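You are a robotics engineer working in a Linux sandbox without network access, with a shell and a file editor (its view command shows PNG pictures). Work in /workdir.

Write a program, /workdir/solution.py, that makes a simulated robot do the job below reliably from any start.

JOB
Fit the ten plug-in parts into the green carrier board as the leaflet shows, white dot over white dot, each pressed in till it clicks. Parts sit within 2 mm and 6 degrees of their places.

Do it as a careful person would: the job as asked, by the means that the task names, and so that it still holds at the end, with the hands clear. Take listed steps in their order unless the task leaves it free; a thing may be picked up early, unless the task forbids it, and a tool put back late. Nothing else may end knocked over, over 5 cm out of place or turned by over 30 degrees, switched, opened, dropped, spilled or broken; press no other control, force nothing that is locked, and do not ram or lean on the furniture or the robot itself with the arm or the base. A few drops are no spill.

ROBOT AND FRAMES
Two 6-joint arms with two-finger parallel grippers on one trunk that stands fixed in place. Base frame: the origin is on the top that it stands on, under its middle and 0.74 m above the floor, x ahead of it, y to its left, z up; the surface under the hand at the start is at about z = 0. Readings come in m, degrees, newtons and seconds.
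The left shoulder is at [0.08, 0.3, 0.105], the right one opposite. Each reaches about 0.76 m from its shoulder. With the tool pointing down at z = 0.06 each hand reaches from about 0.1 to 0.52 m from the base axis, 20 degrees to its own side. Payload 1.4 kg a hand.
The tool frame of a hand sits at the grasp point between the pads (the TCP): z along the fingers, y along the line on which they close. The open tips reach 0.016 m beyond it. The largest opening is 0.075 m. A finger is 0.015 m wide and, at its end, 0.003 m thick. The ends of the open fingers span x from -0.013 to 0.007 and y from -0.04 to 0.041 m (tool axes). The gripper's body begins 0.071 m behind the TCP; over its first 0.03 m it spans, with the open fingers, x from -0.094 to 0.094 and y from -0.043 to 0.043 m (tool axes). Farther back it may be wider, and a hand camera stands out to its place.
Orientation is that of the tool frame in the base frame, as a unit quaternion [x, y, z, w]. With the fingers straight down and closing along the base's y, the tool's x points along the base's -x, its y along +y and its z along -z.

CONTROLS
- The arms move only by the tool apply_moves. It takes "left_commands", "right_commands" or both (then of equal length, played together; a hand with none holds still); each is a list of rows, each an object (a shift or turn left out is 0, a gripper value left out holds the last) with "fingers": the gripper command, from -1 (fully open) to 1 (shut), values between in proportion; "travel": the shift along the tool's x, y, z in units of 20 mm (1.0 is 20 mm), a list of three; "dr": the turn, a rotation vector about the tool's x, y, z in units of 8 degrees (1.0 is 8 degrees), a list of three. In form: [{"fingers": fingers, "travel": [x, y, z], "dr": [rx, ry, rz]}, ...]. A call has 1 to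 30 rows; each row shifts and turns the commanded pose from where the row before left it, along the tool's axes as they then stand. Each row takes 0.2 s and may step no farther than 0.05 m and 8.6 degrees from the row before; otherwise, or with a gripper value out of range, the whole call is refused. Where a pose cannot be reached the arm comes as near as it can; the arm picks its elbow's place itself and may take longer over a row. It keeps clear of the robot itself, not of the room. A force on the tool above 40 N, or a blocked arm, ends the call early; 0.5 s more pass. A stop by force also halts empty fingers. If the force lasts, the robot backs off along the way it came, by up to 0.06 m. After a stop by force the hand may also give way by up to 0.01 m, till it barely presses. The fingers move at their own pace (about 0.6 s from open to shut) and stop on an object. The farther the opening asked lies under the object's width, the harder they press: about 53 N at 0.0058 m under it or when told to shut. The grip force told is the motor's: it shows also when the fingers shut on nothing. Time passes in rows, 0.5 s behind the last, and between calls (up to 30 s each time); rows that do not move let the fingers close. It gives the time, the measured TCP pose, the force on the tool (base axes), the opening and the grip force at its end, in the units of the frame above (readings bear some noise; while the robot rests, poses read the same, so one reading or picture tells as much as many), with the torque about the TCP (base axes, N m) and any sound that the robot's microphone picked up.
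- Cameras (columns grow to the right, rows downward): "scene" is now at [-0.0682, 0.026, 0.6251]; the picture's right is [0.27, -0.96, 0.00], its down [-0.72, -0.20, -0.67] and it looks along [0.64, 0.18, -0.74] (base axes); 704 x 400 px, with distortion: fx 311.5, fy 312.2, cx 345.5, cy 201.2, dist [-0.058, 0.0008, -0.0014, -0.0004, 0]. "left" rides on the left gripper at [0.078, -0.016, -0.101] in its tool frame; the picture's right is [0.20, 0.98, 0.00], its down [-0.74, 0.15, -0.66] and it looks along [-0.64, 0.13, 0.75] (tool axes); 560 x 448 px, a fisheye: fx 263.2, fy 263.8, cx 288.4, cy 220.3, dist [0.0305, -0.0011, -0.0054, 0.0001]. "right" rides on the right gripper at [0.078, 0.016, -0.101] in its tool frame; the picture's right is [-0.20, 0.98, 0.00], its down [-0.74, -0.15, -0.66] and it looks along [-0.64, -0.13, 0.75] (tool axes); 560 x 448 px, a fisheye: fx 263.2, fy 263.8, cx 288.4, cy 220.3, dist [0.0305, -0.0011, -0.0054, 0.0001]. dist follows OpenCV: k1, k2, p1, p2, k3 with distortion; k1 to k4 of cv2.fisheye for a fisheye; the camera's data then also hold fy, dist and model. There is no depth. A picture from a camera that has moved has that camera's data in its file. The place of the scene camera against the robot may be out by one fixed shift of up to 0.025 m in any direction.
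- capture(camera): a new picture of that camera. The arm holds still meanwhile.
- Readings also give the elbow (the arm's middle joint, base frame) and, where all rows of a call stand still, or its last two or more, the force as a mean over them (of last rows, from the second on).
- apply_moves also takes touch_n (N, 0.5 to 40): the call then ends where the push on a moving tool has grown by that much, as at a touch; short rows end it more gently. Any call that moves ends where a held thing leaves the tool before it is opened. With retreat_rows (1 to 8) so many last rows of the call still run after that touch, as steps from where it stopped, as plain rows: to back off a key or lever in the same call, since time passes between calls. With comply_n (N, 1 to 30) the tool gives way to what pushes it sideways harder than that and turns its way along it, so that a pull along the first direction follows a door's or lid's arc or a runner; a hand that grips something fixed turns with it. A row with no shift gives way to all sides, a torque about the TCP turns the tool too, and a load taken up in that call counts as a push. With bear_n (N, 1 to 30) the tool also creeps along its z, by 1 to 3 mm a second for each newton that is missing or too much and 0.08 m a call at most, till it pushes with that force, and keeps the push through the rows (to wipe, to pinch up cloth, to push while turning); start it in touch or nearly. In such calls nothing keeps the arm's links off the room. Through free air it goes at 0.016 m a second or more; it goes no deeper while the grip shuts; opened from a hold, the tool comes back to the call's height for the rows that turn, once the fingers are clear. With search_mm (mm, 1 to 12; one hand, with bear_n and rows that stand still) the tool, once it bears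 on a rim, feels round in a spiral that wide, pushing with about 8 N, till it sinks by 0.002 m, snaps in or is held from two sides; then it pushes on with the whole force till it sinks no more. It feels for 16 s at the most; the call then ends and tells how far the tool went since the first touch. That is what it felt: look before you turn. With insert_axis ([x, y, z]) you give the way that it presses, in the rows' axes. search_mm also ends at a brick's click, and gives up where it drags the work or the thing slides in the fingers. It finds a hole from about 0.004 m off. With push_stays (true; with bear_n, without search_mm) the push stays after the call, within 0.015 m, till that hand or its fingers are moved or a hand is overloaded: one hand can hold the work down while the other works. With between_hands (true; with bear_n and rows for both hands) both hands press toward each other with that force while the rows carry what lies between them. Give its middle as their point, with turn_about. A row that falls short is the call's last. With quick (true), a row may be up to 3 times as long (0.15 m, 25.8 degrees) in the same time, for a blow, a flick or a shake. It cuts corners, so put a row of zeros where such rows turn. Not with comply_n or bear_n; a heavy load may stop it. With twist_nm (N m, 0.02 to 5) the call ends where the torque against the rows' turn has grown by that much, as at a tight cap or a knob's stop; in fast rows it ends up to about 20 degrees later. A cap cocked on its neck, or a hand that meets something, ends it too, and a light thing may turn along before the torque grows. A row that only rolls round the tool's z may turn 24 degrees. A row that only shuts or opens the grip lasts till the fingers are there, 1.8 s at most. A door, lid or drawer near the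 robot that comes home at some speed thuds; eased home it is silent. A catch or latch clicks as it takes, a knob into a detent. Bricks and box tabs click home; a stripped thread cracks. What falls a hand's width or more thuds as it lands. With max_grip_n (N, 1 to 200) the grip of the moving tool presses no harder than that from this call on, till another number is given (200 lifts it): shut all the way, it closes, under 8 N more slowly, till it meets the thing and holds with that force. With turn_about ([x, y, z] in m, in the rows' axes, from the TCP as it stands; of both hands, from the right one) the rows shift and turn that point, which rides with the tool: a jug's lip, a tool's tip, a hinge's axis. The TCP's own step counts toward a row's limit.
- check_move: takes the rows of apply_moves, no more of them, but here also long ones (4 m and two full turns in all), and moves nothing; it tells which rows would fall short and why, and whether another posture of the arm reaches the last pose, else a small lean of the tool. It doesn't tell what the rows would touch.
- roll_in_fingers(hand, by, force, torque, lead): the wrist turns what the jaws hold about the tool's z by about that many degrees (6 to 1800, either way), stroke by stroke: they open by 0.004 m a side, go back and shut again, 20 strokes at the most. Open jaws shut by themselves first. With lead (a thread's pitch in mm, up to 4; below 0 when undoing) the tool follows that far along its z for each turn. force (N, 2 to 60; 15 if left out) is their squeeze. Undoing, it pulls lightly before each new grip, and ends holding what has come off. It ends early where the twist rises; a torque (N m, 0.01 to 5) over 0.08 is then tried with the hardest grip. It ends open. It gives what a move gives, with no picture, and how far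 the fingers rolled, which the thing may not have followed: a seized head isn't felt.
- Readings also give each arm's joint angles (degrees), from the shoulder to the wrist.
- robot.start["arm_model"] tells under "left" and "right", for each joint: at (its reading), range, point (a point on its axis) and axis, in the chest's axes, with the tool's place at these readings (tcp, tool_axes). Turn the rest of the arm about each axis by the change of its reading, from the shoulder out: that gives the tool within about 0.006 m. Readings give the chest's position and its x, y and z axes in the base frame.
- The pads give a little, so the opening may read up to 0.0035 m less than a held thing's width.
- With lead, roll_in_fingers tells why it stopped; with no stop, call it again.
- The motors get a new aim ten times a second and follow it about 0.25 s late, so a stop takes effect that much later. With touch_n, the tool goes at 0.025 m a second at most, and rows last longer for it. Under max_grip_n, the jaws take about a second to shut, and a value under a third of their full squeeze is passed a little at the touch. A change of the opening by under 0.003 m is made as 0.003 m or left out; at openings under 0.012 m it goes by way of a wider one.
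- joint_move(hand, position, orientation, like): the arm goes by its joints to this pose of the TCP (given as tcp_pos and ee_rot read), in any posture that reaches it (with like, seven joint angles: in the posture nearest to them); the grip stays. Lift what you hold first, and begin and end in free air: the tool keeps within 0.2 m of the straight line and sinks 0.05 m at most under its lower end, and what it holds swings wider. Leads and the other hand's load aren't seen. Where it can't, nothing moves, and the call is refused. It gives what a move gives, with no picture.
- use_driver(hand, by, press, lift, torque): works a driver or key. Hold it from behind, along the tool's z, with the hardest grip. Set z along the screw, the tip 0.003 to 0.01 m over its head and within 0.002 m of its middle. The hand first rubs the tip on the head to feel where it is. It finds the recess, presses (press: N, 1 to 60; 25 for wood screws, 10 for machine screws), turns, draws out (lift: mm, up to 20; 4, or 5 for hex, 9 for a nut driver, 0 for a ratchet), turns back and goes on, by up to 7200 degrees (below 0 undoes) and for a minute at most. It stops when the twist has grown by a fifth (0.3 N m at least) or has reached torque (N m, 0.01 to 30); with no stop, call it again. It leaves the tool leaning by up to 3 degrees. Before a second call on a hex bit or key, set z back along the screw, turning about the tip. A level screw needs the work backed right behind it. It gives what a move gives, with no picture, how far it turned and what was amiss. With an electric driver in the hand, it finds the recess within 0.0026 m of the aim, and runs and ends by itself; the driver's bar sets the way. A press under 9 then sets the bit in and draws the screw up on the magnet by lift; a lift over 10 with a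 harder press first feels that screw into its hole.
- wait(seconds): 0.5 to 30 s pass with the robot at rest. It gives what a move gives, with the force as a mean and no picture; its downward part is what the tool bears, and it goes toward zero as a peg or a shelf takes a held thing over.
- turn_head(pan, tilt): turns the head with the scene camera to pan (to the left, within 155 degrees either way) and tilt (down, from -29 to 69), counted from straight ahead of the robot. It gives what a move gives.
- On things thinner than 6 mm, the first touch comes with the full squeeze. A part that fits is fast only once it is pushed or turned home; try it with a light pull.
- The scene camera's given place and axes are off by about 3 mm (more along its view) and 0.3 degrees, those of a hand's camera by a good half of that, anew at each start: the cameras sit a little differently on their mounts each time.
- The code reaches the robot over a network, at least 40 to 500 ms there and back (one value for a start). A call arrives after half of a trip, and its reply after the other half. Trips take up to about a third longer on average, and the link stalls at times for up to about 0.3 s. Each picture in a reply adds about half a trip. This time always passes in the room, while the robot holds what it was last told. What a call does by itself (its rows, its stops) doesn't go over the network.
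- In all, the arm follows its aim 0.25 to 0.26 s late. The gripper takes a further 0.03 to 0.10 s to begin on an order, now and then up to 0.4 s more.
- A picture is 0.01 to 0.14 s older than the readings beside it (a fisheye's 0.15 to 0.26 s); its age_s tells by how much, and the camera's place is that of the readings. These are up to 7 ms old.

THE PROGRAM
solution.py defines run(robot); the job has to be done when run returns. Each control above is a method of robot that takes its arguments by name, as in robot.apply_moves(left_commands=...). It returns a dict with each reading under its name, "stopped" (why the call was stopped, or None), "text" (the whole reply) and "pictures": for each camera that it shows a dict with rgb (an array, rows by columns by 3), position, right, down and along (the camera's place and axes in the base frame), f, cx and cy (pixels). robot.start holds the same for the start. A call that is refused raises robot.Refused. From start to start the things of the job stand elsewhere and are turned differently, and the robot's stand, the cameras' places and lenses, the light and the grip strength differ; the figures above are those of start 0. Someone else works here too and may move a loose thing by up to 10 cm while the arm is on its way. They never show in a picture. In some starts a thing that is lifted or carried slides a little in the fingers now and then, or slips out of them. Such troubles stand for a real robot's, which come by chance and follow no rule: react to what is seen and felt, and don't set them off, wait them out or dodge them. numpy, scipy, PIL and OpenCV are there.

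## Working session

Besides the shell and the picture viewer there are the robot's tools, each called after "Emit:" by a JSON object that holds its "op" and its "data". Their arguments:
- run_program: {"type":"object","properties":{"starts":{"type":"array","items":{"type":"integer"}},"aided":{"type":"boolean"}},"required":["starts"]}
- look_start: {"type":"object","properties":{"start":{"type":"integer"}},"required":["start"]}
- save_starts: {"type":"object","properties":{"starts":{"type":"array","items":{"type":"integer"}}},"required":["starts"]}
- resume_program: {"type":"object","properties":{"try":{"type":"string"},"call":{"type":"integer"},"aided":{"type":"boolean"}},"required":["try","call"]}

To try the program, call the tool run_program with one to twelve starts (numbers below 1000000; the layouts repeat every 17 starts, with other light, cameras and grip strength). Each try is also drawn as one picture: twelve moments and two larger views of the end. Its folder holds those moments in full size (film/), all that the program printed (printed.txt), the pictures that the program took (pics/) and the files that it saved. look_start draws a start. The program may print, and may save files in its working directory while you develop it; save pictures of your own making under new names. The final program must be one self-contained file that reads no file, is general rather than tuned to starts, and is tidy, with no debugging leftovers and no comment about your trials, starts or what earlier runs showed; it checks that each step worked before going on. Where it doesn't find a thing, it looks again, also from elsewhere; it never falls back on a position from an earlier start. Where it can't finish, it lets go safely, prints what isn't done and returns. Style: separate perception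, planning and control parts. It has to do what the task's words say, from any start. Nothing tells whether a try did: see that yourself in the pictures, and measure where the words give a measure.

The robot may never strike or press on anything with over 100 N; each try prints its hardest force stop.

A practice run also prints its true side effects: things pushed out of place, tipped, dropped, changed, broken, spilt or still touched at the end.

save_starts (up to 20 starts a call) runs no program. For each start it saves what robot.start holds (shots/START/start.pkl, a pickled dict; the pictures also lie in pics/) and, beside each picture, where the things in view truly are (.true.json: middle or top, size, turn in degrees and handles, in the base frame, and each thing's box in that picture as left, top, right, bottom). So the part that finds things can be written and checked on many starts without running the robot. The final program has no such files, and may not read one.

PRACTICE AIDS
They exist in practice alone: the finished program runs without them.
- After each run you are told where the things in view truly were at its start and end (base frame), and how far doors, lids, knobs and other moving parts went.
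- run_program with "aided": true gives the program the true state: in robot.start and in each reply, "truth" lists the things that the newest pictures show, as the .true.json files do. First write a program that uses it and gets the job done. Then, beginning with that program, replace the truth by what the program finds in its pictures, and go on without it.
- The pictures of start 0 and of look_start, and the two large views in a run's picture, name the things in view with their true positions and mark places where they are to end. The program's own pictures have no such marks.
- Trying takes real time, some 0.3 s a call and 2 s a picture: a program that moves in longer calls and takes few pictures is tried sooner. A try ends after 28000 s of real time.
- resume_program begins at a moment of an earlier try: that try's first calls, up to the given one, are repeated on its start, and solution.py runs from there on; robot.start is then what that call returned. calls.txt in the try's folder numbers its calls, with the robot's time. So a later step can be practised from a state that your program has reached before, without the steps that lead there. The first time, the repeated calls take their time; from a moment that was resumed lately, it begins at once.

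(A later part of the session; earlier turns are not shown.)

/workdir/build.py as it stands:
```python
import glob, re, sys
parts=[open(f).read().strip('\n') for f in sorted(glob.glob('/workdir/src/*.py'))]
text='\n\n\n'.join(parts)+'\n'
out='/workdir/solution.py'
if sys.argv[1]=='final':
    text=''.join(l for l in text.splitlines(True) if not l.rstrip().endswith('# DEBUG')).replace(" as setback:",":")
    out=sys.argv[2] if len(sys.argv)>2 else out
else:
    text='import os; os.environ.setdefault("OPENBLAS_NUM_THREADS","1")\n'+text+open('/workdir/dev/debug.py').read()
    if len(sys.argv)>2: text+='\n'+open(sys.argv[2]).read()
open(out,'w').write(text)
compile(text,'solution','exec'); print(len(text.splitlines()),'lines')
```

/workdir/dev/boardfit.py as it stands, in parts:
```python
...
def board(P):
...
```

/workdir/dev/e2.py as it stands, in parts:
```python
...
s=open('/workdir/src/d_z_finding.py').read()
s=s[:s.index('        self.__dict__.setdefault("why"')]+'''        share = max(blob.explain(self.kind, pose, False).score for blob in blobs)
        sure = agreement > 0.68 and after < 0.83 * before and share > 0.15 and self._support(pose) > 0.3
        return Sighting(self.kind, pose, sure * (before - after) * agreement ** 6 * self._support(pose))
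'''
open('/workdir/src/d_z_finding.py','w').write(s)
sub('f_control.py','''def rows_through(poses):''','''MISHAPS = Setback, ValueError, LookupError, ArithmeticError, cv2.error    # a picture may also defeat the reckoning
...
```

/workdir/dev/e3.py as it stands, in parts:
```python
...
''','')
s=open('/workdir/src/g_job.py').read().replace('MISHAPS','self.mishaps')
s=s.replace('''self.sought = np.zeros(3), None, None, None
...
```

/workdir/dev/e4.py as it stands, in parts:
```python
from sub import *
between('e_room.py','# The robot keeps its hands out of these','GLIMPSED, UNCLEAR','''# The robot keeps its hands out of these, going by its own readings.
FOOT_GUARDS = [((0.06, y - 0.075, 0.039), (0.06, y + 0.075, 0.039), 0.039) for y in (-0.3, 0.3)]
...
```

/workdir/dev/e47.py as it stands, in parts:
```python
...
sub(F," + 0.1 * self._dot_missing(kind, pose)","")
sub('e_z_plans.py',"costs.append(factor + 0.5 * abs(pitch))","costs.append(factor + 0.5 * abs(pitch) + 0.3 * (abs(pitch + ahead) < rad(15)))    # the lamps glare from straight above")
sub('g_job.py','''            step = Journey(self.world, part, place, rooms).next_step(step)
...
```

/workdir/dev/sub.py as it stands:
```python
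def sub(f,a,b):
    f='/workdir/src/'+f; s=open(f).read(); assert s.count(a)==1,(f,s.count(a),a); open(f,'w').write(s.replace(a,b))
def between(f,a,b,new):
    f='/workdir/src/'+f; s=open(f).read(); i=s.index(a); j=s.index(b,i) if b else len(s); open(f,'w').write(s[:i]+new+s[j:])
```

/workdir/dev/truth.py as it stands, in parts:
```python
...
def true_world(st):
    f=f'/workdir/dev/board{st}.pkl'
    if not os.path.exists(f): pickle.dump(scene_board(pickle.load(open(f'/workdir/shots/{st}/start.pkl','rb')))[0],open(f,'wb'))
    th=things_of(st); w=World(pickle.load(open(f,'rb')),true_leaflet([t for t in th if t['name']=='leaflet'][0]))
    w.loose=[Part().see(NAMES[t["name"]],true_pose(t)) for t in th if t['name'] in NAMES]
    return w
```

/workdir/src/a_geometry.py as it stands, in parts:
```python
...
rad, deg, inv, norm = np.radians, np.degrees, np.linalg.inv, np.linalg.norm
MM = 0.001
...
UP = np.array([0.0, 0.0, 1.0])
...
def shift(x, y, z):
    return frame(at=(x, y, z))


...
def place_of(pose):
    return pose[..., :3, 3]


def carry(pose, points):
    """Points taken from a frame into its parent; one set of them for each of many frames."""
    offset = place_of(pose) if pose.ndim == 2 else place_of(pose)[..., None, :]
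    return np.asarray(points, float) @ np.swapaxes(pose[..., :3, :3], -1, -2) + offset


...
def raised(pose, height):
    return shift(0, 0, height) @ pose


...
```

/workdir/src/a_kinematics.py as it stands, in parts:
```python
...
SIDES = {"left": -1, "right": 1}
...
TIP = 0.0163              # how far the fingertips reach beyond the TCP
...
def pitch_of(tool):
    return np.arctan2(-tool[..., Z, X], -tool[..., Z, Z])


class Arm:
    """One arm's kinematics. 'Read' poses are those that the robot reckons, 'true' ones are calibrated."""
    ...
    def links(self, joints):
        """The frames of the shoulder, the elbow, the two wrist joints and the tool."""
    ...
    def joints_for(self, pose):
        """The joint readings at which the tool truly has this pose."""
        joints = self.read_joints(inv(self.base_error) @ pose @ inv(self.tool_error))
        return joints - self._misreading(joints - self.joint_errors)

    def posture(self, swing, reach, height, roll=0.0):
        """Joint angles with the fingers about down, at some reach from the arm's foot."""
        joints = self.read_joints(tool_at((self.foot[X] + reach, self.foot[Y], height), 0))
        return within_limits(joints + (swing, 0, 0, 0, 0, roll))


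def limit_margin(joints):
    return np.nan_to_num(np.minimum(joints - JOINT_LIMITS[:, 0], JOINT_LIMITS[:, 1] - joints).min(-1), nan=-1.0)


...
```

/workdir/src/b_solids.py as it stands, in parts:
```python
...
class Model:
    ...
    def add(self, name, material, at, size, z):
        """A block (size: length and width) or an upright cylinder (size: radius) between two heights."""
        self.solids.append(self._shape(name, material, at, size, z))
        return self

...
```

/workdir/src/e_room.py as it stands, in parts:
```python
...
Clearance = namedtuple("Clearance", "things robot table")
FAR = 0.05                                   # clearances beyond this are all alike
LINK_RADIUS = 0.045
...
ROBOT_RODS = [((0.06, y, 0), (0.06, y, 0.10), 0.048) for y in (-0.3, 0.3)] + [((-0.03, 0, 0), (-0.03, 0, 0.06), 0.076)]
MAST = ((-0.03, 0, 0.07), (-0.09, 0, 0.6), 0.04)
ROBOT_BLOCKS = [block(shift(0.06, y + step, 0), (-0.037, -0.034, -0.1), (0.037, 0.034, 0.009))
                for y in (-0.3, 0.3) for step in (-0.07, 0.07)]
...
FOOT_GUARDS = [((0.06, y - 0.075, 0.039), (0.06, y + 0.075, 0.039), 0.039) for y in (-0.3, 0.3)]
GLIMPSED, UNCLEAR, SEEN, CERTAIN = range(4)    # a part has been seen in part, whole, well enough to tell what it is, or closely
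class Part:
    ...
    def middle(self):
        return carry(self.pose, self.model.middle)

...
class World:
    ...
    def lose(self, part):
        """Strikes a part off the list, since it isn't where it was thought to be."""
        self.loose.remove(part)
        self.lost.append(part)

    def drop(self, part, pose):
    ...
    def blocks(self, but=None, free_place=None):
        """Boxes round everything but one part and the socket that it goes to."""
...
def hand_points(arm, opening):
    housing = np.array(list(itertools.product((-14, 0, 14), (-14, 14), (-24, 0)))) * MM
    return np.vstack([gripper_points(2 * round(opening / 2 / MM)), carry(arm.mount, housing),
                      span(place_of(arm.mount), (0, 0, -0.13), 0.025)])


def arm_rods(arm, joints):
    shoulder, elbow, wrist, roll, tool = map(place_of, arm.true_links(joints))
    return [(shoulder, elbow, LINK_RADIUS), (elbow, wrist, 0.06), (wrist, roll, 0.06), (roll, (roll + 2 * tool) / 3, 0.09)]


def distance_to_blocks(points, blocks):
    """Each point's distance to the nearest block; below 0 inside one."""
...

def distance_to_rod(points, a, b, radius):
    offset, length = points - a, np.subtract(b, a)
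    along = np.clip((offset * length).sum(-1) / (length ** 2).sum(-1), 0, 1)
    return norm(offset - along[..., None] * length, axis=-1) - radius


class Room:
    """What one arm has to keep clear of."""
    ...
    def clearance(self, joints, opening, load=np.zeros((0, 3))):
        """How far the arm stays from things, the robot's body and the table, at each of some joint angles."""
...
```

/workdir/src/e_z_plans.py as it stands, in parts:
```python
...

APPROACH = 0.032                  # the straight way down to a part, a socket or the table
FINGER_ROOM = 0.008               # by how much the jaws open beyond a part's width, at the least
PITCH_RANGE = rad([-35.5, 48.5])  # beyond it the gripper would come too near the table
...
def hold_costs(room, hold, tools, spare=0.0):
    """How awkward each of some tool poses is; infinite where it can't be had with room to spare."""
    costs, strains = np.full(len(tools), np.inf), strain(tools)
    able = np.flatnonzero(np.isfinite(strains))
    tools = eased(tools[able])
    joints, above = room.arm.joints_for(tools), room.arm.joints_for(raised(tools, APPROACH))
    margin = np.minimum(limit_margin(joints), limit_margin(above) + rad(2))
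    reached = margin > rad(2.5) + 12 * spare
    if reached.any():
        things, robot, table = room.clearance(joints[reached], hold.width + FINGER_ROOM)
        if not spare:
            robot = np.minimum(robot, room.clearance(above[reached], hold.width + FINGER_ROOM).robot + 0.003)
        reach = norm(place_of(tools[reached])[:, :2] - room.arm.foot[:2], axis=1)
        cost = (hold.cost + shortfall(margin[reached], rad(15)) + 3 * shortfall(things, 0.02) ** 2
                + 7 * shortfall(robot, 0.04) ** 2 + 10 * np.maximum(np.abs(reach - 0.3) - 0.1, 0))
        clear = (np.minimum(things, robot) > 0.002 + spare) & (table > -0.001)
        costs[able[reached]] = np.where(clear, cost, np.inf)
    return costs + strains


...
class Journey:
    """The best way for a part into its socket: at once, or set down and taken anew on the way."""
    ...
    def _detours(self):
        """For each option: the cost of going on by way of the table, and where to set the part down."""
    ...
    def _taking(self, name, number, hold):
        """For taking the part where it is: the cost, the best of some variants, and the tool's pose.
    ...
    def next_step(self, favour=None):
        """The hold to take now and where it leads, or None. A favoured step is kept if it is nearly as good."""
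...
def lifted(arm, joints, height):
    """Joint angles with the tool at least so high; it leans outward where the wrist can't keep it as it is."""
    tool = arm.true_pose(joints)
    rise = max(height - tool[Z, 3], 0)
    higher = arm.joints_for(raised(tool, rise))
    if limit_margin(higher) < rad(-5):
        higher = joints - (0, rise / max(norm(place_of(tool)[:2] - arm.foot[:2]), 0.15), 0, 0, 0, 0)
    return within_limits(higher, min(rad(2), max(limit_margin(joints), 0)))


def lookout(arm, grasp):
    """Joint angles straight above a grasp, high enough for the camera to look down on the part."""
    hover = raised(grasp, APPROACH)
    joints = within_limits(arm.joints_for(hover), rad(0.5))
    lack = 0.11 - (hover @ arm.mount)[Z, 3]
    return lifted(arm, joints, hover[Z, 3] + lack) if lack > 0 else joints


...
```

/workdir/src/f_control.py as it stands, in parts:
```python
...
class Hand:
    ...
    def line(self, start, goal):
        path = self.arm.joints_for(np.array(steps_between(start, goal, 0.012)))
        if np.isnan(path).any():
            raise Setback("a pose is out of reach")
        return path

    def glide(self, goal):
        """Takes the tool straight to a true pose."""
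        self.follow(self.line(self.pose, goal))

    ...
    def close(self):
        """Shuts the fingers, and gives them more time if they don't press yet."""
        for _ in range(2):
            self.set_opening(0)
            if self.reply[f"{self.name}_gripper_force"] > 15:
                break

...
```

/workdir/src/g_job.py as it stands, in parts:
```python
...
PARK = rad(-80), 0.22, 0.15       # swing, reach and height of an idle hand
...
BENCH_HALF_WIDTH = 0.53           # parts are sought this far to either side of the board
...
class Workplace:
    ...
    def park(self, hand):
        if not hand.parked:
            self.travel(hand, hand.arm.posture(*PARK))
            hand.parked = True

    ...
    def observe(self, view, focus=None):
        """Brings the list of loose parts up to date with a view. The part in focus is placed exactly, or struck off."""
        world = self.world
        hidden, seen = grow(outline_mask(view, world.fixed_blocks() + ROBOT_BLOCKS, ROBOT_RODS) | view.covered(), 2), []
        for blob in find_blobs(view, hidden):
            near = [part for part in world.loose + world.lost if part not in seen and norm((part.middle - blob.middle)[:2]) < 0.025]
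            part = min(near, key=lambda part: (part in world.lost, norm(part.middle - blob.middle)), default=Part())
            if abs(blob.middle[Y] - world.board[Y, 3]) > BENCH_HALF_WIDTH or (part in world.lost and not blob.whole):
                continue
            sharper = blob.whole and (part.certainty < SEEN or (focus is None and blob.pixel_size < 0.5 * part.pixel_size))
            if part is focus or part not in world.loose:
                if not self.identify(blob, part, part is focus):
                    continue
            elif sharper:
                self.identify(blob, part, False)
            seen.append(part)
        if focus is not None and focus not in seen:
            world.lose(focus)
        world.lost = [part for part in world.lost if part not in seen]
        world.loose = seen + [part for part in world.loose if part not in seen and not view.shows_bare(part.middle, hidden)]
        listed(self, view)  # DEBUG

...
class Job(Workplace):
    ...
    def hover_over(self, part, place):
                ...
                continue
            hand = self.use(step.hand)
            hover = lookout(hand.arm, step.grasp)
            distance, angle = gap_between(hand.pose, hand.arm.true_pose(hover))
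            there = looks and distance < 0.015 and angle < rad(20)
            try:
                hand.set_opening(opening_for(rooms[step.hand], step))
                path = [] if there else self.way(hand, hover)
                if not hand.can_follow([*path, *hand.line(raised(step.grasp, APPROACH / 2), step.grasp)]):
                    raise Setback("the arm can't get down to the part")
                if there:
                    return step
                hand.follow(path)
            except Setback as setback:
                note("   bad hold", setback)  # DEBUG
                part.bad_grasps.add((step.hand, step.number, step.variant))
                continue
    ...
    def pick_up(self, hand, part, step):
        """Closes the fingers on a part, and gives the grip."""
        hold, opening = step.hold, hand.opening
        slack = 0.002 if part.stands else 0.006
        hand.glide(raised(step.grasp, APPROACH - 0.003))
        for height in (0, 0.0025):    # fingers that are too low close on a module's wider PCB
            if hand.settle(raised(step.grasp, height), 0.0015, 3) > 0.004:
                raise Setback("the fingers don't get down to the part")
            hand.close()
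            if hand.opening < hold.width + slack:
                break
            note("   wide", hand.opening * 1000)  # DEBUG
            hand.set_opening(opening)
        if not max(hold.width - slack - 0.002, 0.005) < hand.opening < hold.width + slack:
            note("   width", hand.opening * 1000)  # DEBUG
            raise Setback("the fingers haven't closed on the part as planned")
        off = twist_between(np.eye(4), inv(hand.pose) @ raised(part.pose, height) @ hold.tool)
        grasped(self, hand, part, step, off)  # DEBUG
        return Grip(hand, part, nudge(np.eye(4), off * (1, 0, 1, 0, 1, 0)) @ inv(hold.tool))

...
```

```bash
cd /workdir/dev && for s in 62 45; do echo "== $s"; awk '/===== 3 /{f=1} /===== 4 /{f=0} f' ../runs/034_start$s/log.txt | grep -v "sync': 1\|check:\|bad hold" | sed -E "s/ +/ /g; s/ F \[[^]]*\]//; s/\[\('[a-z]{3}'.*\)\] //" | cut -c1-150 | head -48| tail -42; grep calibrated ../runs/034_start$s/log.txt; done
```

```text
== 62
[193 341s] plan right 34.1 w 34.00 pitch 38 cant 0 [120. -80. 0.] y-150.0 up [0. 0. 1.]
[202 364s] seen exactly regulator 0.88 [102.2 194.2 0. ] y-161.6 | vs truth [-4. 4. -0.] yaw 0 tilt 0/0
[202 364s] plan right 34.1 w 34.00 pitch 38 cant 0 [120. -80. 0.] y-150.0 up [0. 0. 1.]
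[205 368s] call right 4 {} [108.1 181. 57.6] w 42.00 right hand out of reach, approached as far as the arm can: row 3 (row 3: the arm would meet the r
[205 368s] trouble: a pose is out of reach
[209 371s] SETBACK a pose is out of reach
[209 371s] ===== 3 regulator [102.2 194.2 10. ]
[209 371s] plan right 18.0 w 34.00 pitch 48 cant 0 [120. -80. 0.] y-150.0 up [0. 0. 1.]
[211 373s] plan right 18.1 w 34.00 pitch 48 cant 0 [120. -80. 0.] y-150.0 up [0. 0. 1.]
[215 377s] seen exactly regulator 0.86 [103.8 194.6 0. ] y-161.8 | vs truth [-2. 5. -0.] yaw 0 tilt 0/0
[215 377s] plan right 18.1 w 34.00 pitch 48 cant 0 [120. -80. 0.] y-150.0 up [0. 0. 1.]
[222 385s] grasped w 33.00 N 51.60 off [-0.1 -0.5 4.5 0.1 -2.9 0.1]
[223 386s] call right 4 {} [107.6 180.8 20.6] w 33.00 right hand out of reach, approached as far as the arm can: row 1 (row 1: the arm would meet the 
[223 386s] trouble: a pose is out of reach
[225 387s] call right 6 {} [107.5 180.8 20.7] w 33.00 right hand out of reach, approached as far as the arm can: row 1 (row 1: the arm would meet the 
[228 390s] call right 5 {} [107.9 180.4 20.6] w 43.80 right hand out of reach, approached as far as the arm can: row 1 (row 1: the arm would meet the 
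[231 392s] call right 5 {} [108.4 180.1 20.5] w 43.80 right hand out of reach, approached as far as the arm can: row 1 (row 1: the arm would meet the 
[231 392s] FELL [103.1 194.2 0.5] y-161.6
[231 392s] SETBACK a pose is out of reach
[233 394s] call right 30 {} [108.6 180.5 22.1] w 43.80 right hand out of reach, approached as far as the arm can: row 1 (row 1: the arm would meet the
[235 396s] call right 30 {} [108.5 180.4 21.5] w 43.80 right hand out of reach, approached as far as the arm can: row 1 (row 1: the arm would meet the
[237 397s] call right 30 {} [108.6 179.9 21.4] w 43.80 right hand out of reach, approached as far as the arm can: row 1 (row 1: the arm would meet the
[239 399s] call right 30 {} [108.4 179.6 21.2] w 75.00 right hand out of reach, approached as far as the arm can: row 1 (row 1: the arm would meet the
[241 400s] call right 30 {} [108.1 178.2 21. ] w 75.00 right hand out of reach, approached as far as the arm can: row 1 (row 1: the arm would meet the
[248 415s] seen buzzer 0.77 [-10.4 -99.9 8.9] y150.0 | vs truth [-359. 74. -0.] yaw -14 tilt 90/0
[253 434s] seen relay 0.45 [ 139.3 -208.3 0. ] y30.0 | vs truth [-229. -482. 4.] yaw 108 tilt 0/90
[266 468s] STRAY 4 views regulator None 
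[271 509s] scene [('fuse', [398.0, 343.0]), ('rela', [368.0, 276.0]), ('buzz', [352.0, -165.0]), ('proc', [273.0, -129.0]), ('sens', [256.0, 298.0]), 
[273 521s] call left 22 {} [100.3 177.2 107.2] w 74.70 left hand out of reach, approached as far as the arm can: row 21 (row 21: the arm would meet th
[279 534s] seen exactly sensor 0.89 [257.8 298.8 0. ] y-130.6 whole | vs truth [-0. 2. 0.] yaw 0 tilt 0/0
[281 538s] seen exactly relay 0.92 [380.2 276.5 9. ] y-79.4 whole | vs truth [-0. 0. 0.] yaw -1 tilt 90/90
[284 542s] seen exactly fuse 0.92 [405. 351. 5.] y-34.9 whole | vs truth [-1. 1. 0.] yaw -1 tilt 90/90
[290 559s] seen exactly radio 0.89 [ 133.9 -159.7 0. ] y25.6 whole | vs truth [-1. 0. -0.] yaw -0 tilt 0/0
[292 564s] seen exactly processor 0.87 [ 273.5 -130.7 0. ] y20.5 whole | vs truth [-0. 0. 0.] yaw -0 tilt 0/0
[295 571s] seen exactly buzzer 0.97 [ 352.5 -166.8 0. ] y31.3 whole | vs truth [-1. 0. -0.] yaw -13 tilt 0/0
[300 582s] scene [('fuse', [399.0, 343.0]), ('rela', [368.0, 274.0]), ('sens', [258.0, 299.0]), ('buzz', [352.0, -167.0]), ('proc', [274.0, -131.0]), 
[302 584s] scene [('buzz', [352.0, -167.0]), ('proc', [274.0, -131.0]), ('radi', [134.0, -160.0]), ('rela', [368.0, 274.0]), ('fuse', [399.0, 343.0]),
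[315 629s] seen buzzer 0.52 [ 29. -45. 8.9] y165.0 | vs truth [-322. 130. -0.] yaw 1 tilt 90/0
[315 629s] seen processor 0.37 [178. 491. 0.] y90.0 | vs truth [-96. 622. 0.] yaw 69 tilt 0/0
[339 699s] seen buzzer 0.48 [27.8 46.8 8.9] y30.0 | vs truth [-321. 206. -0.] yaw -14 tilt 90/0
[377 800s] seen sensor -0.43 [ 135.4 -159.6 0. ] y-60.0 whole | vs truth [-123. -457. 0.] yaw 71 tilt 0/0
[405 880s] STRAY 4 views regulator None 
[26 68s] calibrated left [-0.27  0.38 -1.21 -2.05 -0.11 -2.21] [  78.3  -14.4 -101.1]
[75 167s] calibrated right [ 0.96  1.02 -0.16  0.21  2.71  0.3 ] [  76.1   14.5 -100.9]
== 45
[181 351s] ===== 3 regulator [105.6 192.3 10. ]
[181 351s] plan left 5.2 w 34.00 pitch -18 cant 0 [320. 320. 0.] y30.0 up [0. 0. 1.]
[183 354s] plan left 5.0 w 34.00 pitch -18 cant 0 [320. 320. 0.] y30.0 up [0. 0. 1.]
[185 355s] plan left 7.2 w 22.00 pitch 0 cant 0 [160. -80. 0.] y30.0 up [0. 0. 1.]
[187 357s] plan left 11.2 w 22.00 pitch -18 cant 0 [320. 320. 0.] y-60.0 up [0. 0. 1.]
[189 359s] plan right 34.1 w 34.00 pitch 38 cant 0 [120. -80. 0.] y-150.0 up [0. 0. 1.]
[198 382s] seen exactly regulator 0.86 [102. 194.1 0. ] y-161.7 | vs truth [-4. 4. -0.] yaw 0 tilt 0/0
[198 382s] plan right 34.1 w 34.00 pitch 38 cant 0 [120. -80. 0.] y-150.0 up [0. 0. 1.]
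[200 384s] plan right 34.0 w 34.00 pitch 38 cant 0 [120. -80. 0.] y-150.0 up [0. 0. 1.]
[202 386s] plan right 18.0 w 34.00 pitch 48 cant 0 [120. -80. 0.] y-150.0 up [0. 0. 1.]
[204 387s] plan right 18.1 w 34.00 pitch 48 cant 0 [120. -80. 0.] y-150.0 up [0. 0. 1.]
[206 389s] plan left 5.6 w 34.00 pitch -18 cant -8 [320. 320. 0.] y30.0 up [0. 0. 1.]
[211 402s] plan left 5.8 w 34.00 pitch -18 cant -8 [320. 320. 0.] y30.0 up [0. 0. 1.]
[213 404s] plan left 5.5 w 34.00 pitch -18 cant 8 [320. 320. 0.] y30.0 up [0. 0. 1.]
[215 406s] plan right 34.3 w 34.00 pitch 39 cant 7 [120. -80. 0.] y-150.0 up [0. 0. 1.]
[218 408s] plan right 34.4 w 34.00 pitch 39 cant 7 [120. -80. 0.] y-150.0 up [0. 0. 1.]
[224 422s] seen exactly regulator 0.85 [101.7 194.3 0. ] y-161.9 | vs truth [-4. 4. -0.] yaw 0 tilt 0/0
[224 422s] plan right 34.4 w 34.00 pitch 39 cant 7 [120. -80. 0.] y-150.0 up [0. 0. 1.]
[231 429s] grasped w 33.30 N 51.80 off [-2.6 1.6 5.7 8.4 0. 0. ]
[232 431s] call right 4 {} [110. 180.9 49.3] w 0.00 stopped in row 4 (right hand): the held thing left the tool; the commanded pose is now the measure
[232 431s] trouble: stopped in row 4 (right hand): the held thing left the tool; the commanded pose is now the measured one
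[236 434s] FELL [102. 193. 27.7] y-156.8
[236 434s] SETBACK stopped in row 4 (right hand): the held thing left the tool; the commanded pose is now the measured one
[243 458s] seen relay 0.93 [ 252. -119.8 9. ] y30.0 | vs truth [-110. -405. -0.] yaw 108 tilt 90/90
[251 488s] seen buzzer 0.74 [-11.1 -99.3 8.9] y150.0 | vs truth [-360. 75. -0.] yaw -14 tilt 90/0
[271 538s] STRAY 4 views regulator None 
[276 579s] scene [('fuse', [399.0, 344.0]), ('rela', [367.0, 276.0]), ('buzz', [352.0, -165.0]), ('proc', [275.0, -129.0]), ('sens', [257.0, 298.0]), 
[284 602s] seen exactly sensor 0.90 [258.4 299.2 0. ] y-130.6 whole | vs truth [0. 2. 0.] yaw 0 tilt 0/0
[286 606s] seen exactly relay 0.92 [380. 276.2 9. ] y-79.1 whole | vs truth [-0. -0. 0.] yaw -1 tilt 90/90
[289 613s] seen exactly fuse 0.92 [406.4 351.7 5. ] y-34.2 whole | vs truth [1. 1. 0.] yaw -0 tilt 90/90
[295 630s] seen exactly radio 0.89 [ 134.1 -159.4 0. ] y25.6 whole | vs truth [-1. 1. -0.] yaw -0 tilt 0/0
[297 634s] seen exactly processor 0.90 [ 273.9 -130. 0. ] y20.4 whole | vs truth [-0. 1. 0.] yaw -1 tilt 0/0
[300 638s] seen exactly buzzer 0.97 [ 352.4 -166.5 0. ] y48.7 whole | vs truth [-1. 1. -0.] yaw 5 tilt 0/0
[305 650s] scene [('fuse', [401.0, 343.0]), ('rela', [368.0, 274.0]), ('sens', [258.0, 299.0]), ('buzz', [352.0, -166.0]), ('proc', [274.0, -130.0]), 
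[307 652s] scene [('buzz', [352.0, -166.0]), ('proc', [274.0, -130.0]), ('radi', [134.0, -159.0]), ('rela', [368.0, 274.0]), ('fuse', [401.0, 343.0]),
[320 696s] seen buzzer 0.54 [ 28.8 -45.8 8.9] y165.0 | vs truth [-322. 129. -0.] yaw 1 tilt 90/0
[320 696s] seen processor 0.39 [178.7 489.9 0. ] y90.0 | vs truth [-95. 621. 0.] yaw 69 tilt 0/0
[344 764s] seen buzzer 0.48 [29.2 48.4 8.9] y15.0 | vs truth [-322. 207. -0.] yaw 1 tilt 90/0
[380 862s] seen sensor -0.24 [ 135. -161.1 0. ] y-60.0 whole | vs truth [-123. -458. 0.] yaw 71 tilt 0/0
[408 941s] STRAY 4 views regulator None 
[27 82s] calibrated left [-0.15  0.22 -0.65 -2.75 -0.14 -2.17] [  78.6  -15.7 -101.1]
[82 198s] calibrated right [ 0.98  1.06 -0.    0.05  2.69  0.16] [  78.5   16.1 -101.5]
```

```bash
cd /workdir/dev && cat > e5.py <<'EOF'
from sub import *
sub('e_room.py','''def distance_to_rod(points, a, b, radius):
    offset, length = points - a, np.subtract(b, a)
    along = np.clip((offset * length).sum(-1) / (length ** 2).sum(-1), 0, 1)
    return norm(offset - along[..., None] * length, axis=-1) - radius
''','''def offset_from_line(points, a, b):
    offset, length = points - a, np.subtract(b, a)
    return offset - np.clip((offset * length).sum(-1) / (length ** 2).sum(-1), 0, 1)[..., None] * length


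def distance_to_rod(points, a, b, radius):
    return norm(offset_from_line(points, a, b), axis=-1) - radius


def withdrawn(tool, height):
    """Tool poses some way up. Beside a foot they also draw back from it, across the line on which the fingers close."""
    tip, across, drift = place_of(tool) + TIP * tool[..., :3, Z], np.cross(tool[..., :3, Y], UP), 0
    for a, b, radius in FOOT_GUARDS:
        away = offset_from_line(tip, a, b) * (1, 1, 0)
        distance = norm(away, axis=-1)
        drift += np.clip((radius + 0.055 - distance) / 0.025, 0, 1) * np.clip(1.5 * (away * across).sum(-1) / distance, -1, 1)
    tool = raised(tool, height)
    tool[..., :3, 3] += 0.7 * min(height, APPROACH) * drift[..., None] * across
    return tool
''')
sub('e_room.py','''FAR = 0.05 ''','''APPROACH = 0.032                             # the straight way down to a part, a socket or the table
FAR = 0.05 ''')
sub('e_z_plans.py','''APPROACH = 0.032                  # the straight way down to a part, a socket or the table
''','')
sub('e_z_plans.py','room.arm.joints_for(raised(tools, APPROACH))','room.arm.joints_for(withdrawn(tools, APPROACH))')
sub('e_z_plans.py','higher = arm.joints_for(raised(tool, rise))','higher = arm.joints_for(withdrawn(tool, rise))')
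sub('e_z_plans.py','hover = raised(grasp, APPROACH)','hover = withdrawn(grasp, APPROACH)')
sub('e_z_plans.py','"""Joint angles straight above a grasp,','"""Joint angles above a grasp,')
sub('g_job.py','hand.line(raised(step.grasp, APPROACH / 2), step.grasp)','hand.line(withdrawn(step.grasp, APPROACH * 0.7), step.grasp)')
sub('g_job.py','hand.glide(raised(step.grasp, APPROACH - 0.003))','hand.glide(withdrawn(step.grasp, APPROACH - 0.003))')
sub('e_room.py','''        self.loose.remove(part)
        self.lost.append(part)
''','''        part.certainty = UNCLEAR if part.certainty == CERTAIN else GLIMPSED
        self.loose.remove(part)
        self.lost.append(part)
''')
sub('g_job.py','''            if abs(blob.middle[Y] - world.board[Y, 3]) > BENCH_HALF_WIDTH or (part in world.lost and not blob.whole):
''','''            refuted = part in world.lost and part.certainty == GLIMPSED and not blob.whole
            if refuted or abs(blob.middle[Y] - world.board[Y, 3]) > BENCH_HALF_WIDTH:
''')
EOF
python e5.py; cat > g8.py <<'EOF'
from truth import *
arms={h:Arm(h) for h in SIDES}; park={h:a.posture(*PARK) for h,a in arms.items()}
w=true_world(11); w.seated={0,1,2}; w.loose=[p for p in w.loose if p.kind!='driver']
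part=[p for p in w.loose if p.kind=='regulator'][0]; p0=part.pose
for dx,dy in ((0,0),(-4,4),(-8,8),(4,-4)):
    part.pose=shift(dx*MM,dy*MM,0)@p0; part.bad_grasps=set(); out=[]
    rooms={h:Room(a,w.blocks(part,3),arm_rods(arms[o],park[o])) for (h,a),o in zip(arms.items(),list(arms)[::-1])}
    for k in range(5):
        j=Journey(w,part,3,rooms); s=j.next_step()
        if s is None: out.append('NONE'); break
        a=arms[s.hand]; q=a.joints_for(np.array([withdrawn(s.grasp,h) for h in (0,0.01,0.02,0.032)]))
        out.append(f'{s.hand} {s.number}.{s.variant} p{deg(pitch_of(s.grasp)):.0f} c{j.cost:.1f} {(rooms[s.hand].clearance(q,s.hold.width+FINGER_ROOM).robot*1000).round().astype(int).tolist()}')
        part.bad_grasps.add((s.hand,s.number,s.variant))
    print(dx,dy,' | '.join(out))
EOF
python g8.py
```

```text
0 0 left 5.2 p-18 c12.5 [10, 16, 22, 29] | left 5.0 p-18 c12.6 [4, 10, 17, 24] | left 11.2 p-18 c13.8 [4, 10, 16, 23] | right 18.1 p48 c14.5 [9, 15, 21, 29] | right 18.0 p48 c14.7 [4, 10, 16, 24]
-4 4 left 5.2 p-18 c14.0 [5, 11, 17, 24] | right 18.1 p48 c16.1 [4, 10, 16, 24] | left 5.8 p-18 c16.7 [6, 12, 17, 26] | left 11.5 p-18 c17.3 [3, 8, 13, 21] | left 5.5 p-18 c17.4 [3, 9, 16, 23]
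-8 8 left 35.2 p-36 c18.0 [3, 6, 10, 18] | left 19.2 p-36 c27.6 [3, 5, 10, 18] | NONE
4 -4 left 5.0 p-18 c11.1 [10, 16, 22, 29] | left 5.2 p-18 c11.3 [14, 21, 27, 33] | left 11.2 p-18 c12.7 [8, 15, 20, 27] | right 18.0 p48 c13.0 [9, 15, 21, 29] | right 18.1 p48 c13.1 [14, 20, 26, 35]
```

```bash
cd /workdir/dev && cat > g9.py <<'EOF'
from truth import *
arms={h:Arm(h) for h in SIDES}; park={h:a.posture(*PARK) for h,a in arms.items()}
w=true_world(11); w.seated={0,1,2}; w.loose=[p for p in w.loose if p.kind!='driver']
part=[p for p in w.loose if p.kind=='regulator'][0]
rooms={h:Room(a,w.blocks(part,3),arm_rods(arms[o],park[o])) for (h,a),o in zip(arms.items(),list(arms)[::-1])}
j=Journey(w,part,3,rooms); det=j._detours[0]
for i,(h,n,hold) in enumerate(j.options):
    c,v,t=j._taking(h,n,hold)
    if not np.isfinite(c): continue
    a=arms[h]; q=a.joints_for(t); P=carry(t,hand_points(a,hold.width+FINGER_ROOM)); sh,el=map(place_of,a.links(q)[:2])
    print(h,f'{n}.{v} w{hold.width*1000:.0f} p{deg(pitch_of(t)):.0f} take {c:.1f} own {hold.cost:.1f} then {det[i]:.1f} limit {deg(limit_margin(q)):.0f}',
      'plate',round(distance_to_blocks(P,ROBOT_BLOCKS).min()*1000),'guard',round(min(distance_to_rod(P,*r).min() for r in FOOT_GUARDS)*1000),'rods',round(min(distance_to_rod(P,*r).min() for r in ROBOT_RODS+[MAST,(sh,el,0.04)])*1000),'things',rooms[h].clearance(q[None],hold.width+FINGER_ROOM).things.round(3))
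EOF
python g9.py
```

```text
left 5.2 w34 p-18 take 7.1 own 0.9 then 5.4 limit 25 plate 12 guard 11 rods 0 things [0.029]
left 11.2 w22 p-18 take 8.7 own 0.6 then 5.1 limit 28 plate 4 guard 5 rods 18 things [0.015]
left 19.3 w34 p-36 take 17.0 own 1.6 then 10.9 limit 16 plate 4 guard 8 rods 16 things [0.011]
left 35.3 w34 p-36 take 12.1 own 1.6 then 6.2 limit 16 plate 4 guard 9 rods 17 things [0.01]
right 14.1 w34 p49 take 17.6 own 0.3 then 15.5 limit 63 plate 11 guard 10 rods 66 things [0.024]
right 18.1 w34 p48 take 8.2 own 1.6 then 6.3 limit 63 plate 12 guard 10 rods 67 things [0.024]
right 34.1 w34 p38 take 9.4 own 1.6 then 6.1 limit 71 plate 11 guard 6 rods 46 things [0.031]
```

```bash
cd /workdir && echo "ORDER = [0, 1, 2, 3]" > dev/x_four.py && python build.py dev dev/x_four.py
```

```text
2541 lines
```

Emit:
{"op": "run_program", "data": {"starts": [45,62,96,113,130,147], "aided": true}}

```text
start 45: the program ran to its end; ended at 481 s after 280 calls; force stops 0; side effects: none; picture: runs/037_start45/film.png
truly, at the start (base frame, m): motor driver module middle [0.16, 0.248, 0.011], turned 167.0 degrees; motor driver module middle [0.359, -0.07, 0.011], turned 149.0 degrees; regulator module middle [0.106, 0.19, 0.01], turned -162.0 degrees; processor module middle [0.274, -0.131, 0.007], turned 21.0 degrees; motion sensor module middle [0.258, 0.297, 0.009], turned -131.0 degrees; radio module middle [0.135, -0.16, 0.01], turned 26.0 degrees; power relay middle [0.368, 0.274, 0.009], turned -78.0 degrees; fuse cartridge middle [0.4, 0.342, 0.005], turned -34.0 degrees; round buzzer middle [0.353, -0.167, 0.009], turned -136.0 degrees; leaflet middle [0.529, 0.057, 0.133], turned -95.0 degrees
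truly, at the end (base frame, m): motor driver module middle [0.311, 0.162, 0.028], turned -90.0 degrees; motor driver module middle [0.311, 0.07, 0.028], turned -90.0 degrees; motor driver module middle [0.311, 0.116, 0.028], turned -90.0 degrees; regulator module middle [0.311, 0.021, 0.028], turned -90.0 degrees; processor module middle [0.274, -0.131, 0.007], turned 21.0 degrees; motion sensor module middle [0.258, 0.297, 0.009], turned -131.0 degrees; radio module middle [0.135, -0.16, 0.01], turned 26.0 degrees; power relay middle [0.368, 0.274, 0.009], turned -78.0 degrees; fuse cartridge middle [0.4, 0.342, 0.005], turned -34.0 degrees; round buzzer middle [0.353, -0.167, 0.009], turned -136.0 degrees
All ten parts are fitted.
{' miss ': 1}
real 207 waiting 151 cpu 40 MB 317 calls 280 sim 480.7

start 62: the program ran to its end; ended at 408 s after 242 calls; force stops 0; side effects: none; picture: runs/037_start62/film.png
truly, at the start (base frame, m): motor driver module middle [0.16, 0.248, 0.011], turned 167.0 degrees; motor driver module middle [0.359, -0.07, 0.011], turned 149.0 degrees; regulator module middle [0.106, 0.19, 0.01], turned -162.0 degrees; processor module middle [0.274, -0.131, 0.007], turned 21.0 degrees; motion sensor module middle [0.258, 0.297, 0.009], turned -131.0 degrees; radio module middle [0.135, -0.16, 0.01], turned 26.0 degrees; power relay middle [0.368, 0.274, 0.009], turned -78.0 degrees; fuse cartridge middle [0.4, 0.342, 0.005], turned -34.0 degrees; round buzzer middle [0.353, -0.167, 0.009], turned -136.0 degrees; leaflet middle [0.529, 0.057, 0.133], turned -95.0 degrees
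truly, at the end (base frame, m): motor driver module middle [0.311, 0.162, 0.028], turned -90.0 degrees; motor driver module middle [0.311, 0.07, 0.028], turned -90.0 degrees; motor driver module middle [0.311, 0.116, 0.028], turned -90.0 degrees; regulator module middle [0.311, 0.021, 0.028], turned -90.0 degrees; processor module middle [0.274, -0.131, 0.007], turned 21.0 degrees; motion sensor module middle [0.258, 0.297, 0.009], turned -131.0 degrees; radio module middle [0.135, -0.16, 0.01], turned 26.0 degrees; power relay middle [0.368, 0.274, 0.009], turned -78.0 degrees; fuse cartridge middle [0.4, 0.342, 0.005], turned -34.0 degrees; round buzzer middle [0.353, -0.167, 0.009], turned -136.0 degrees
All ten parts are fitted.
{' miss ': 1}
real 182 waiting 134 cpu 34 MB 317 calls 242 sim 408.2

start 96: the program ran to its end; ended at 477 s after 277 calls; force stops 0; side effects: none; picture: runs/037_start96/film.png
truly, at the start (base frame, m): motor driver module middle [0.16, 0.248, 0.011], turned 167.0 degrees; motor driver module middle [0.359, -0.07, 0.011], turned 149.0 degrees; regulator module middle [0.106, 0.19, 0.01], turned -162.0 degrees; processor module middle [0.274, -0.131, 0.007], turned 21.0 degrees; motion sensor module middle [0.258, 0.297, 0.009], turned -131.0 degrees; radio module middle [0.135, -0.16, 0.01], turned 26.0 degrees; power relay middle [0.368, 0.274, 0.009], turned -78.0 degrees; fuse cartridge middle [0.4, 0.342, 0.005], turned -34.0 degrees; round buzzer middle [0.353, -0.167, 0.009], turned -136.0 degrees; leaflet middle [0.529, 0.057, 0.133], turned -95.0 degrees
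truly, at the end (base frame, m): motor driver module middle [0.311, 0.162, 0.028], turned -90.0 degrees; motor driver module middle [0.311, 0.07, 0.028], turned -90.0 degrees; motor driver module middle [0.311, 0.116, 0.028], turned -90.0 degrees; regulator module middle [0.311, 0.021, 0.028], turned -90.0 degrees; processor module middle [0.274, -0.131, 0.007], turned 21.0 degrees; motion sensor module middle [0.258, 0.297, 0.009], turned -131.0 degrees; radio module middle [0.135, -0.16, 0.01], turned 26.0 degrees; power relay middle [0.368, 0.274, 0.009], turned -78.0 degrees; fuse cartridge middle [0.4, 0.342, 0.005], turned -34.0 degrees; round buzzer middle [0.353, -0.167, 0.009], turned -136.0 degrees
All ten parts are fitted.
{' miss ': 2}
real 211 waiting 152 cpu 40 MB 325 calls 277 sim 477.0

start 113: the program ran to its end; ended at 420 s after 233 calls; force stops 0; side effects: none; picture: runs/037_start113/film.png
truly, at the start (base frame, m): motor driver module middle [0.16, 0.248, 0.011], turned 167.0 degrees; motor driver module middle [0.359, -0.07, 0.011], turned 149.0 degrees; regulator module middle [0.106, 0.19, 0.01], turned -162.0 degrees; processor module middle [0.274, -0.131, 0.007], turned 21.0 degrees; motion sensor module middle [0.258, 0.297, 0.009], turned -131.0 degrees; radio module middle [0.135, -0.16, 0.01], turned 26.0 degrees; power relay middle [0.368, 0.274, 0.009], turned -78.0 degrees; fuse cartridge middle [0.4, 0.342, 0.005], turned -34.0 degrees; round buzzer middle [0.353, -0.167, 0.009], turned -136.0 degrees; leaflet middle [0.529, 0.057, 0.133], turned -95.0 degrees
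truly, at the end (base frame, m): motor driver module middle [0.311, 0.162, 0.028], turned -90.0 degrees; motor driver module middle [0.311, 0.07, 0.028], turned -90.0 degrees; motor driver module middle [0.311, 0.116, 0.028], turned -90.0 degrees; regulator module middle [0.311, 0.021, 0.028], turned -90.0 degrees; processor module middle [0.274, -0.131, 0.007], turned 21.0 degrees; motion sensor module middle [0.258, 0.297, 0.009], turned -131.0 degrees; radio module middle [0.135, -0.16, 0.01], turned 26.0 degrees; power relay middle [0.368, 0.274, 0.009], turned -78.0 degrees; fuse cartridge middle [0.4, 0.342, 0.005], turned -34.0 degrees; round buzzer middle [0.353, -0.167, 0.009], turned -136.0 degrees
All ten parts are fitted.
{}
real 180 waiting 129 cpu 33 MB 316 calls 233 sim 419.4

start 130: the program ran to its end; ended at 702 s after 411 calls; force stops 0; side effects: none; picture: runs/037_start130/film.png
truly, at the start (base frame, m): motor driver module middle [0.16, 0.248, 0.011], turned 167.0 degrees; motor driver module middle [0.359, -0.07, 0.011], turned 149.0 degrees; regulator module middle [0.106, 0.19, 0.01], turned -162.0 degrees; processor module middle [0.274, -0.131, 0.007], turned 21.0 degrees; motion sensor module middle [0.258, 0.297, 0.009], turned -131.0 degrees; radio module middle [0.135, -0.16, 0.01], turned 26.0 degrees; power relay middle [0.368, 0.274, 0.009], turned -78.0 degrees; fuse cartridge middle [0.4, 0.342, 0.005], turned -34.0 degrees; round buzzer middle [0.353, -0.167, 0.009], turned -136.0 degrees; leaflet middle [0.529, 0.057, 0.133], turned -95.0 degrees
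truly, at the end (base frame, m): motor driver module middle [0.311, 0.162, 0.028], turned -90.0 degrees; motor driver module middle [0.311, 0.07, 0.028], turned -90.0 degrees; motor driver module middle [0.311, 0.116, 0.028], turned -90.0 degrees; regulator module middle [0.311, 0.021, 0.028], turned -90.0 degrees; processor module middle [0.274, -0.131, 0.007], turned 21.0 degrees; motion sensor module middle [0.258, 0.297, 0.009], turned -131.0 degrees; radio module middle [0.135, -0.16, 0.01], turned 26.0 degrees; power relay middle [0.368, 0.274, 0.009], turned -78.0 degrees; fuse cartridge middle [0.4, 0.342, 0.005], turned -34.0 degrees; round buzzer middle [0.353, -0.167, 0.009], turned -136.0 degrees
All ten parts are fitted.
{'SETBACK': 1, ' miss ': 9}
real 289 waiting 233 cpu 41 MB 316 calls 411 sim 702.3

start 147: the program ran to its end; ended at 439 s after 244 calls; force stops 0; side effects: none; picture: runs/037_start147/film.png
truly, at the start (base frame, m): motor driver module middle [0.16, 0.248, 0.011], turned 167.0 degrees; motor driver module middle [0.359, -0.07, 0.011], turned 149.0 degrees; regulator module middle [0.106, 0.19, 0.01], turned -162.0 degrees; processor module middle [0.274, -0.131, 0.007], turned 21.0 degrees; motion sensor module middle [0.258, 0.297, 0.009], turned -131.0 degrees; radio module middle [0.135, -0.16, 0.01], turned 26.0 degrees; power relay middle [0.368, 0.274, 0.009], turned -78.0 degrees; fuse cartridge middle [0.4, 0.342, 0.005], turned -34.0 degrees; round buzzer middle [0.353, -0.167, 0.009], turned -136.0 degrees; leaflet middle [0.529, 0.057, 0.133], turned -95.0 degrees
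truly, at the end (base frame, m): motor driver module middle [0.311, 0.162, 0.028], turned -90.0 degrees; motor driver module middle [0.311, 0.07, 0.028], turned -90.0 degrees; motor driver module middle [0.311, 0.116, 0.028], turned -90.0 degrees; regulator module middle [0.311, 0.021, 0.028], turned -90.0 degrees; processor module middle [0.274, -0.131, 0.007], turned 21.0 degrees; motion sensor module middle [0.258, 0.297, 0.009], turned -131.0 degrees; radio module middle [0.135, -0.16, 0.01], turned 26.0 degrees; power relay middle [0.368, 0.274, 0.009], turned -78.0 degrees; fuse cartridge middle [0.4, 0.342, 0.005], turned -34.0 degrees; round buzzer middle [0.353, -0.167, 0.009], turned -136.0 degrees
All ten parts are fitted.
{' miss ': 1}
real 193 waiting 137 cpu 41 MB 323 calls 244 sim 439.4
```

```bash
cd /workdir/dev && for d in ../runs/037_*; do echo "== $d"; awk '/===== 3 /{f=1} /===== 4 /{f=0} f' $d/log.txt | grep -v "sync': 1\|bad hold\|socket b\|LANDED\|bear_n\|in hand" | sed -E "s/ +/ /g; s/ F \[[^]]*\]//; s/\[\('[a-z]{3}'.*\)\] //; s/hand would fall short//; s/the arm would meet the robot's//" | cut -c1-110 | head -22; done
```

```text
== ../runs/037_start113
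[180 333s] ===== 3 regulator [106.3 191.2 10. ]
[180 333s] plan left 11.2 w 22.00 pitch -18 cant 0 [320. 320. 0.] y-60.0 up [0. 0. 1.]
[184 339s] seen exactly regulator 0.74 [106.1 190.8 0. ] y-161.6 whole | vs truth [ 0. 1. -0.] yaw 0 tilt 0/0
[184 339s] seen processor 0.30 [ 95.6 494.8 0. ] y165.0 | vs truth [-178. 626. 0.] yaw 144 tilt 0/0
[184 339s] plan left 11.2 w 22.00 pitch -18 cant 0 [320. 320. 0.] y-60.0 up [0. 0. 1.]
[190 348s] grasped w 21.10 N 52.40 off [ 6.7 0.1 1.8 0.1 -0.1 0. ]
[200 363s] ===== 3 regulator [320. 320. 10.]
[200 363s] plan left 6.0 w 22.00 pitch 0 cant 0 final
[206 375s] seen exactly regulator 0.82 [321. 318.7 0. ] y-59.2 whole | vs truth [-0. -0. -0.] yaw -0 tilt 0/0
[206 375s] plan left 6.0 w 22.00 pitch 0 cant 0 final
[211 381s] grasped w 20.80 N 51.80 off [ 0.1 -0.3 -1.2 -0.2 -0.2 0.1]
== ../runs/037_start130
[343 596s] ===== 3 regulator [106.7 191.8 10. ]
[343 596s] plan left 11.2 w 22.00 pitch -18 cant 0 [320. 320. 0.] y-60.0 up [0. 0. 1.]
[347 602s] seen exactly regulator 0.74 [106.1 192. 0. ] y-161.8 | vs truth [ 0. 2. -0.] yaw 0 tilt 0/0
[347 602s] plan left 11.2 w 22.00 pitch -18 cant 0 [320. 320. 0.] y-60.0 up [0. 0. 1.]
[353 612s] grasped w 21.20 N 52.20 off [ 6.7 -0.2 2.4 0.2 -0.2 0.1]
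[363 627s] ===== 3 regulator [320. 320. 10.]
[363 627s] plan left 6.0 w 22.00 pitch 0 cant 0 final
[369 640s] seen exactly regulator 0.82 [318.9 317.2 0. ] y-60.0 whole | vs truth [ 1. 0. -0.] yaw 0 tilt 0/0
[369 640s] plan left 6.0 w 22.00 pitch 0 cant 0 final
[374 646s] grasped w 20.90 N 51.50 off [-0.1 -1. -0.4 -0.1 -0.2 0.1]
[393 674s] miss [-1.3 0.6 0. ] drift [-0.6 0.8 0. ]
== ../runs/037_start147
[183 351s] ===== 3 regulator [106. 193.1 10. ]
[183 351s] plan left 11.2 w 22.00 pitch -18 cant 0 [320. 320. 0.] y-60.0 up [0. 0. 1.]
[187 357s] seen exactly regulator 0.73 [104.9 192.8 0. ] y-161.9 | vs truth [-1. 3. -0.] yaw 0 tilt 0/0
[187 357s] plan left 11.2 w 22.00 pitch -18 cant 0 [320. 320. 0.] y-60.0 up [0. 0. 1.]
[192 364s] grasped w 21.10 N 51.90 off [ 7.3 -0.2 2.2 -0.3 -0.1 0.2]
[202 378s] ===== 3 regulator [320. 320. 10.]
[202 378s] plan left 6.0 w 22.00 pitch 0 cant 0 final
[208 390s] seen exactly regulator 0.82 [319.4 318.2 0. ] y-60.5 whole | vs truth [-1. 1. -0.] yaw -0 tilt 0/0
[208 390s] plan left 6.0 w 22.00 pitch 0 cant 0 final
[213 395s] grasped w 21.10 N 51.70 off [ 0.2 -0.8 -0.8 -0. 0.1 0.1]
[226 415s] miss [-1.1 0.7 0. ] drift [-1.1 0.7 0. ]
== ../runs/037_start45
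[209 385s] ===== 3 regulator [105.7 191.7 10. ]
[209 385s] plan left 11.2 w 22.00 pitch -18 cant 0 [320. 320. 0.] y-60.0 up [0. 0. 1.]
[213 391s] seen exactly regulator 0.74 [105.3 191.7 0. ] y-161.7 | vs truth [-1. 2. -0.] yaw 0 tilt 0/0
[213 391s] seen processor 0.34 [ 97.5 495.1 0. ] y165.0 | vs truth [-176. 626. 0.] yaw 144 tilt 0/0
[213 391s] plan left 11.2 w 22.00 pitch -18 cant 0 [320. 320. 0.] y-60.0 up [0. 0. 1.]
[220 400s] grasped w 21.30 N 52.20 off [7.1 0.2 2.8 0. 0.1 0. ]
[230 413s] ===== 3 regulator [320. 320. 10.]
[230 413s] plan left 6.0 w 22.00 pitch 0 cant 0 final
[236 425s] seen exactly regulator 0.82 [319. 319. 0.] y-59.6 whole | vs truth [-0. 1. -0.] yaw 0 tilt 0/0
[236 425s] plan left 6.0 w 22.00 pitch 0 cant 0 final
[241 429s] grasped w 21.10 N 52.00 off [ 0.5 0.3 0.1 -0.1 0.2 0.1]
[256 451s] miss [-1.3 1.1 0. ] drift [-1. 1.1 0. ]
== ../runs/037_start62
[186 328s] ===== 3 regulator [106.2 191.6 10. ]
[186 328s] plan left 11.2 w 22.00 pitch -18 cant 0 [320. 320. 0.] y-60.0 up [0. 0. 1.]
[190 333s] seen exactly regulator 0.75 [106. 191.4 0. ] y-161.2 whole | vs truth [ 0. 1. -0.] yaw 1 tilt 0/0
[190 333s] plan left 11.2 w 22.00 pitch -18 cant 0 [320. 320. 0.] y-60.0 up [0. 0. 1.]
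[195 340s] grasped w 21.00 N 51.80 off [ 7.7 0.4 3.2 -0.4 0.1 0.1]
[205 353s] ===== 3 regulator [320. 320. 10.]
[205 353s] plan left 6.0 w 22.00 pitch 0 cant 0 final
[211 365s] seen exactly regulator 0.83 [318.9 317.3 0. ] y-60.8 whole | vs truth [-0. 0. -0.] yaw 0 tilt 0/0
[211 365s] plan left 6.0 w 22.00 pitch 0 cant 0 final
[216 370s] grasped w 21.00 N 52.20 off [-0.5 -0.5 -0.3 0.1 -0.1 -0.1]
== ../runs/037_start96
[213 382s] ===== 3 regulator [106.5 191.3 10. ]
[213 382s] plan left 11.2 w 22.00 pitch -18 cant 0 [320. 320. 0.] y-60.0 up [0. 0. 1.]
[217 388s] seen exactly regulator 0.67 [105.6 191.1 0. ] y-161.6 whole | vs truth [-0. 1. -0.] yaw 0 tilt 0/0
[217 388s] plan left 11.2 w 22.00 pitch -18 cant 0 [320. 320. 0.] y-60.0 up [0. 0. 1.]
[222 395s] grasped w 21.10 N 52.00 off [ 7.4 0.6 2.8 -0.2 -0.1 0.3]
[232 409s] ===== 3 regulator [320. 320. 10.]
[232 409s] plan left 6.0 w 22.00 pitch 0 cant 0 final
[238 421s] seen exactly regulator 0.80 [319.6 318. 0. ] y-60.1 whole | vs truth [-0. -0. -0.] yaw 1 tilt 0/0
[238 421s] plan left 6.0 w 22.00 pitch 0 cant 0 final
[245 429s] grasped w 20.80 N 52.40 off [ 0.2 -0.5 0.4 0.2 0.1 0.1]
[261 452s] miss [-1.2 0.4 0. ] drift [-0.8 0.4 0. ]
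```

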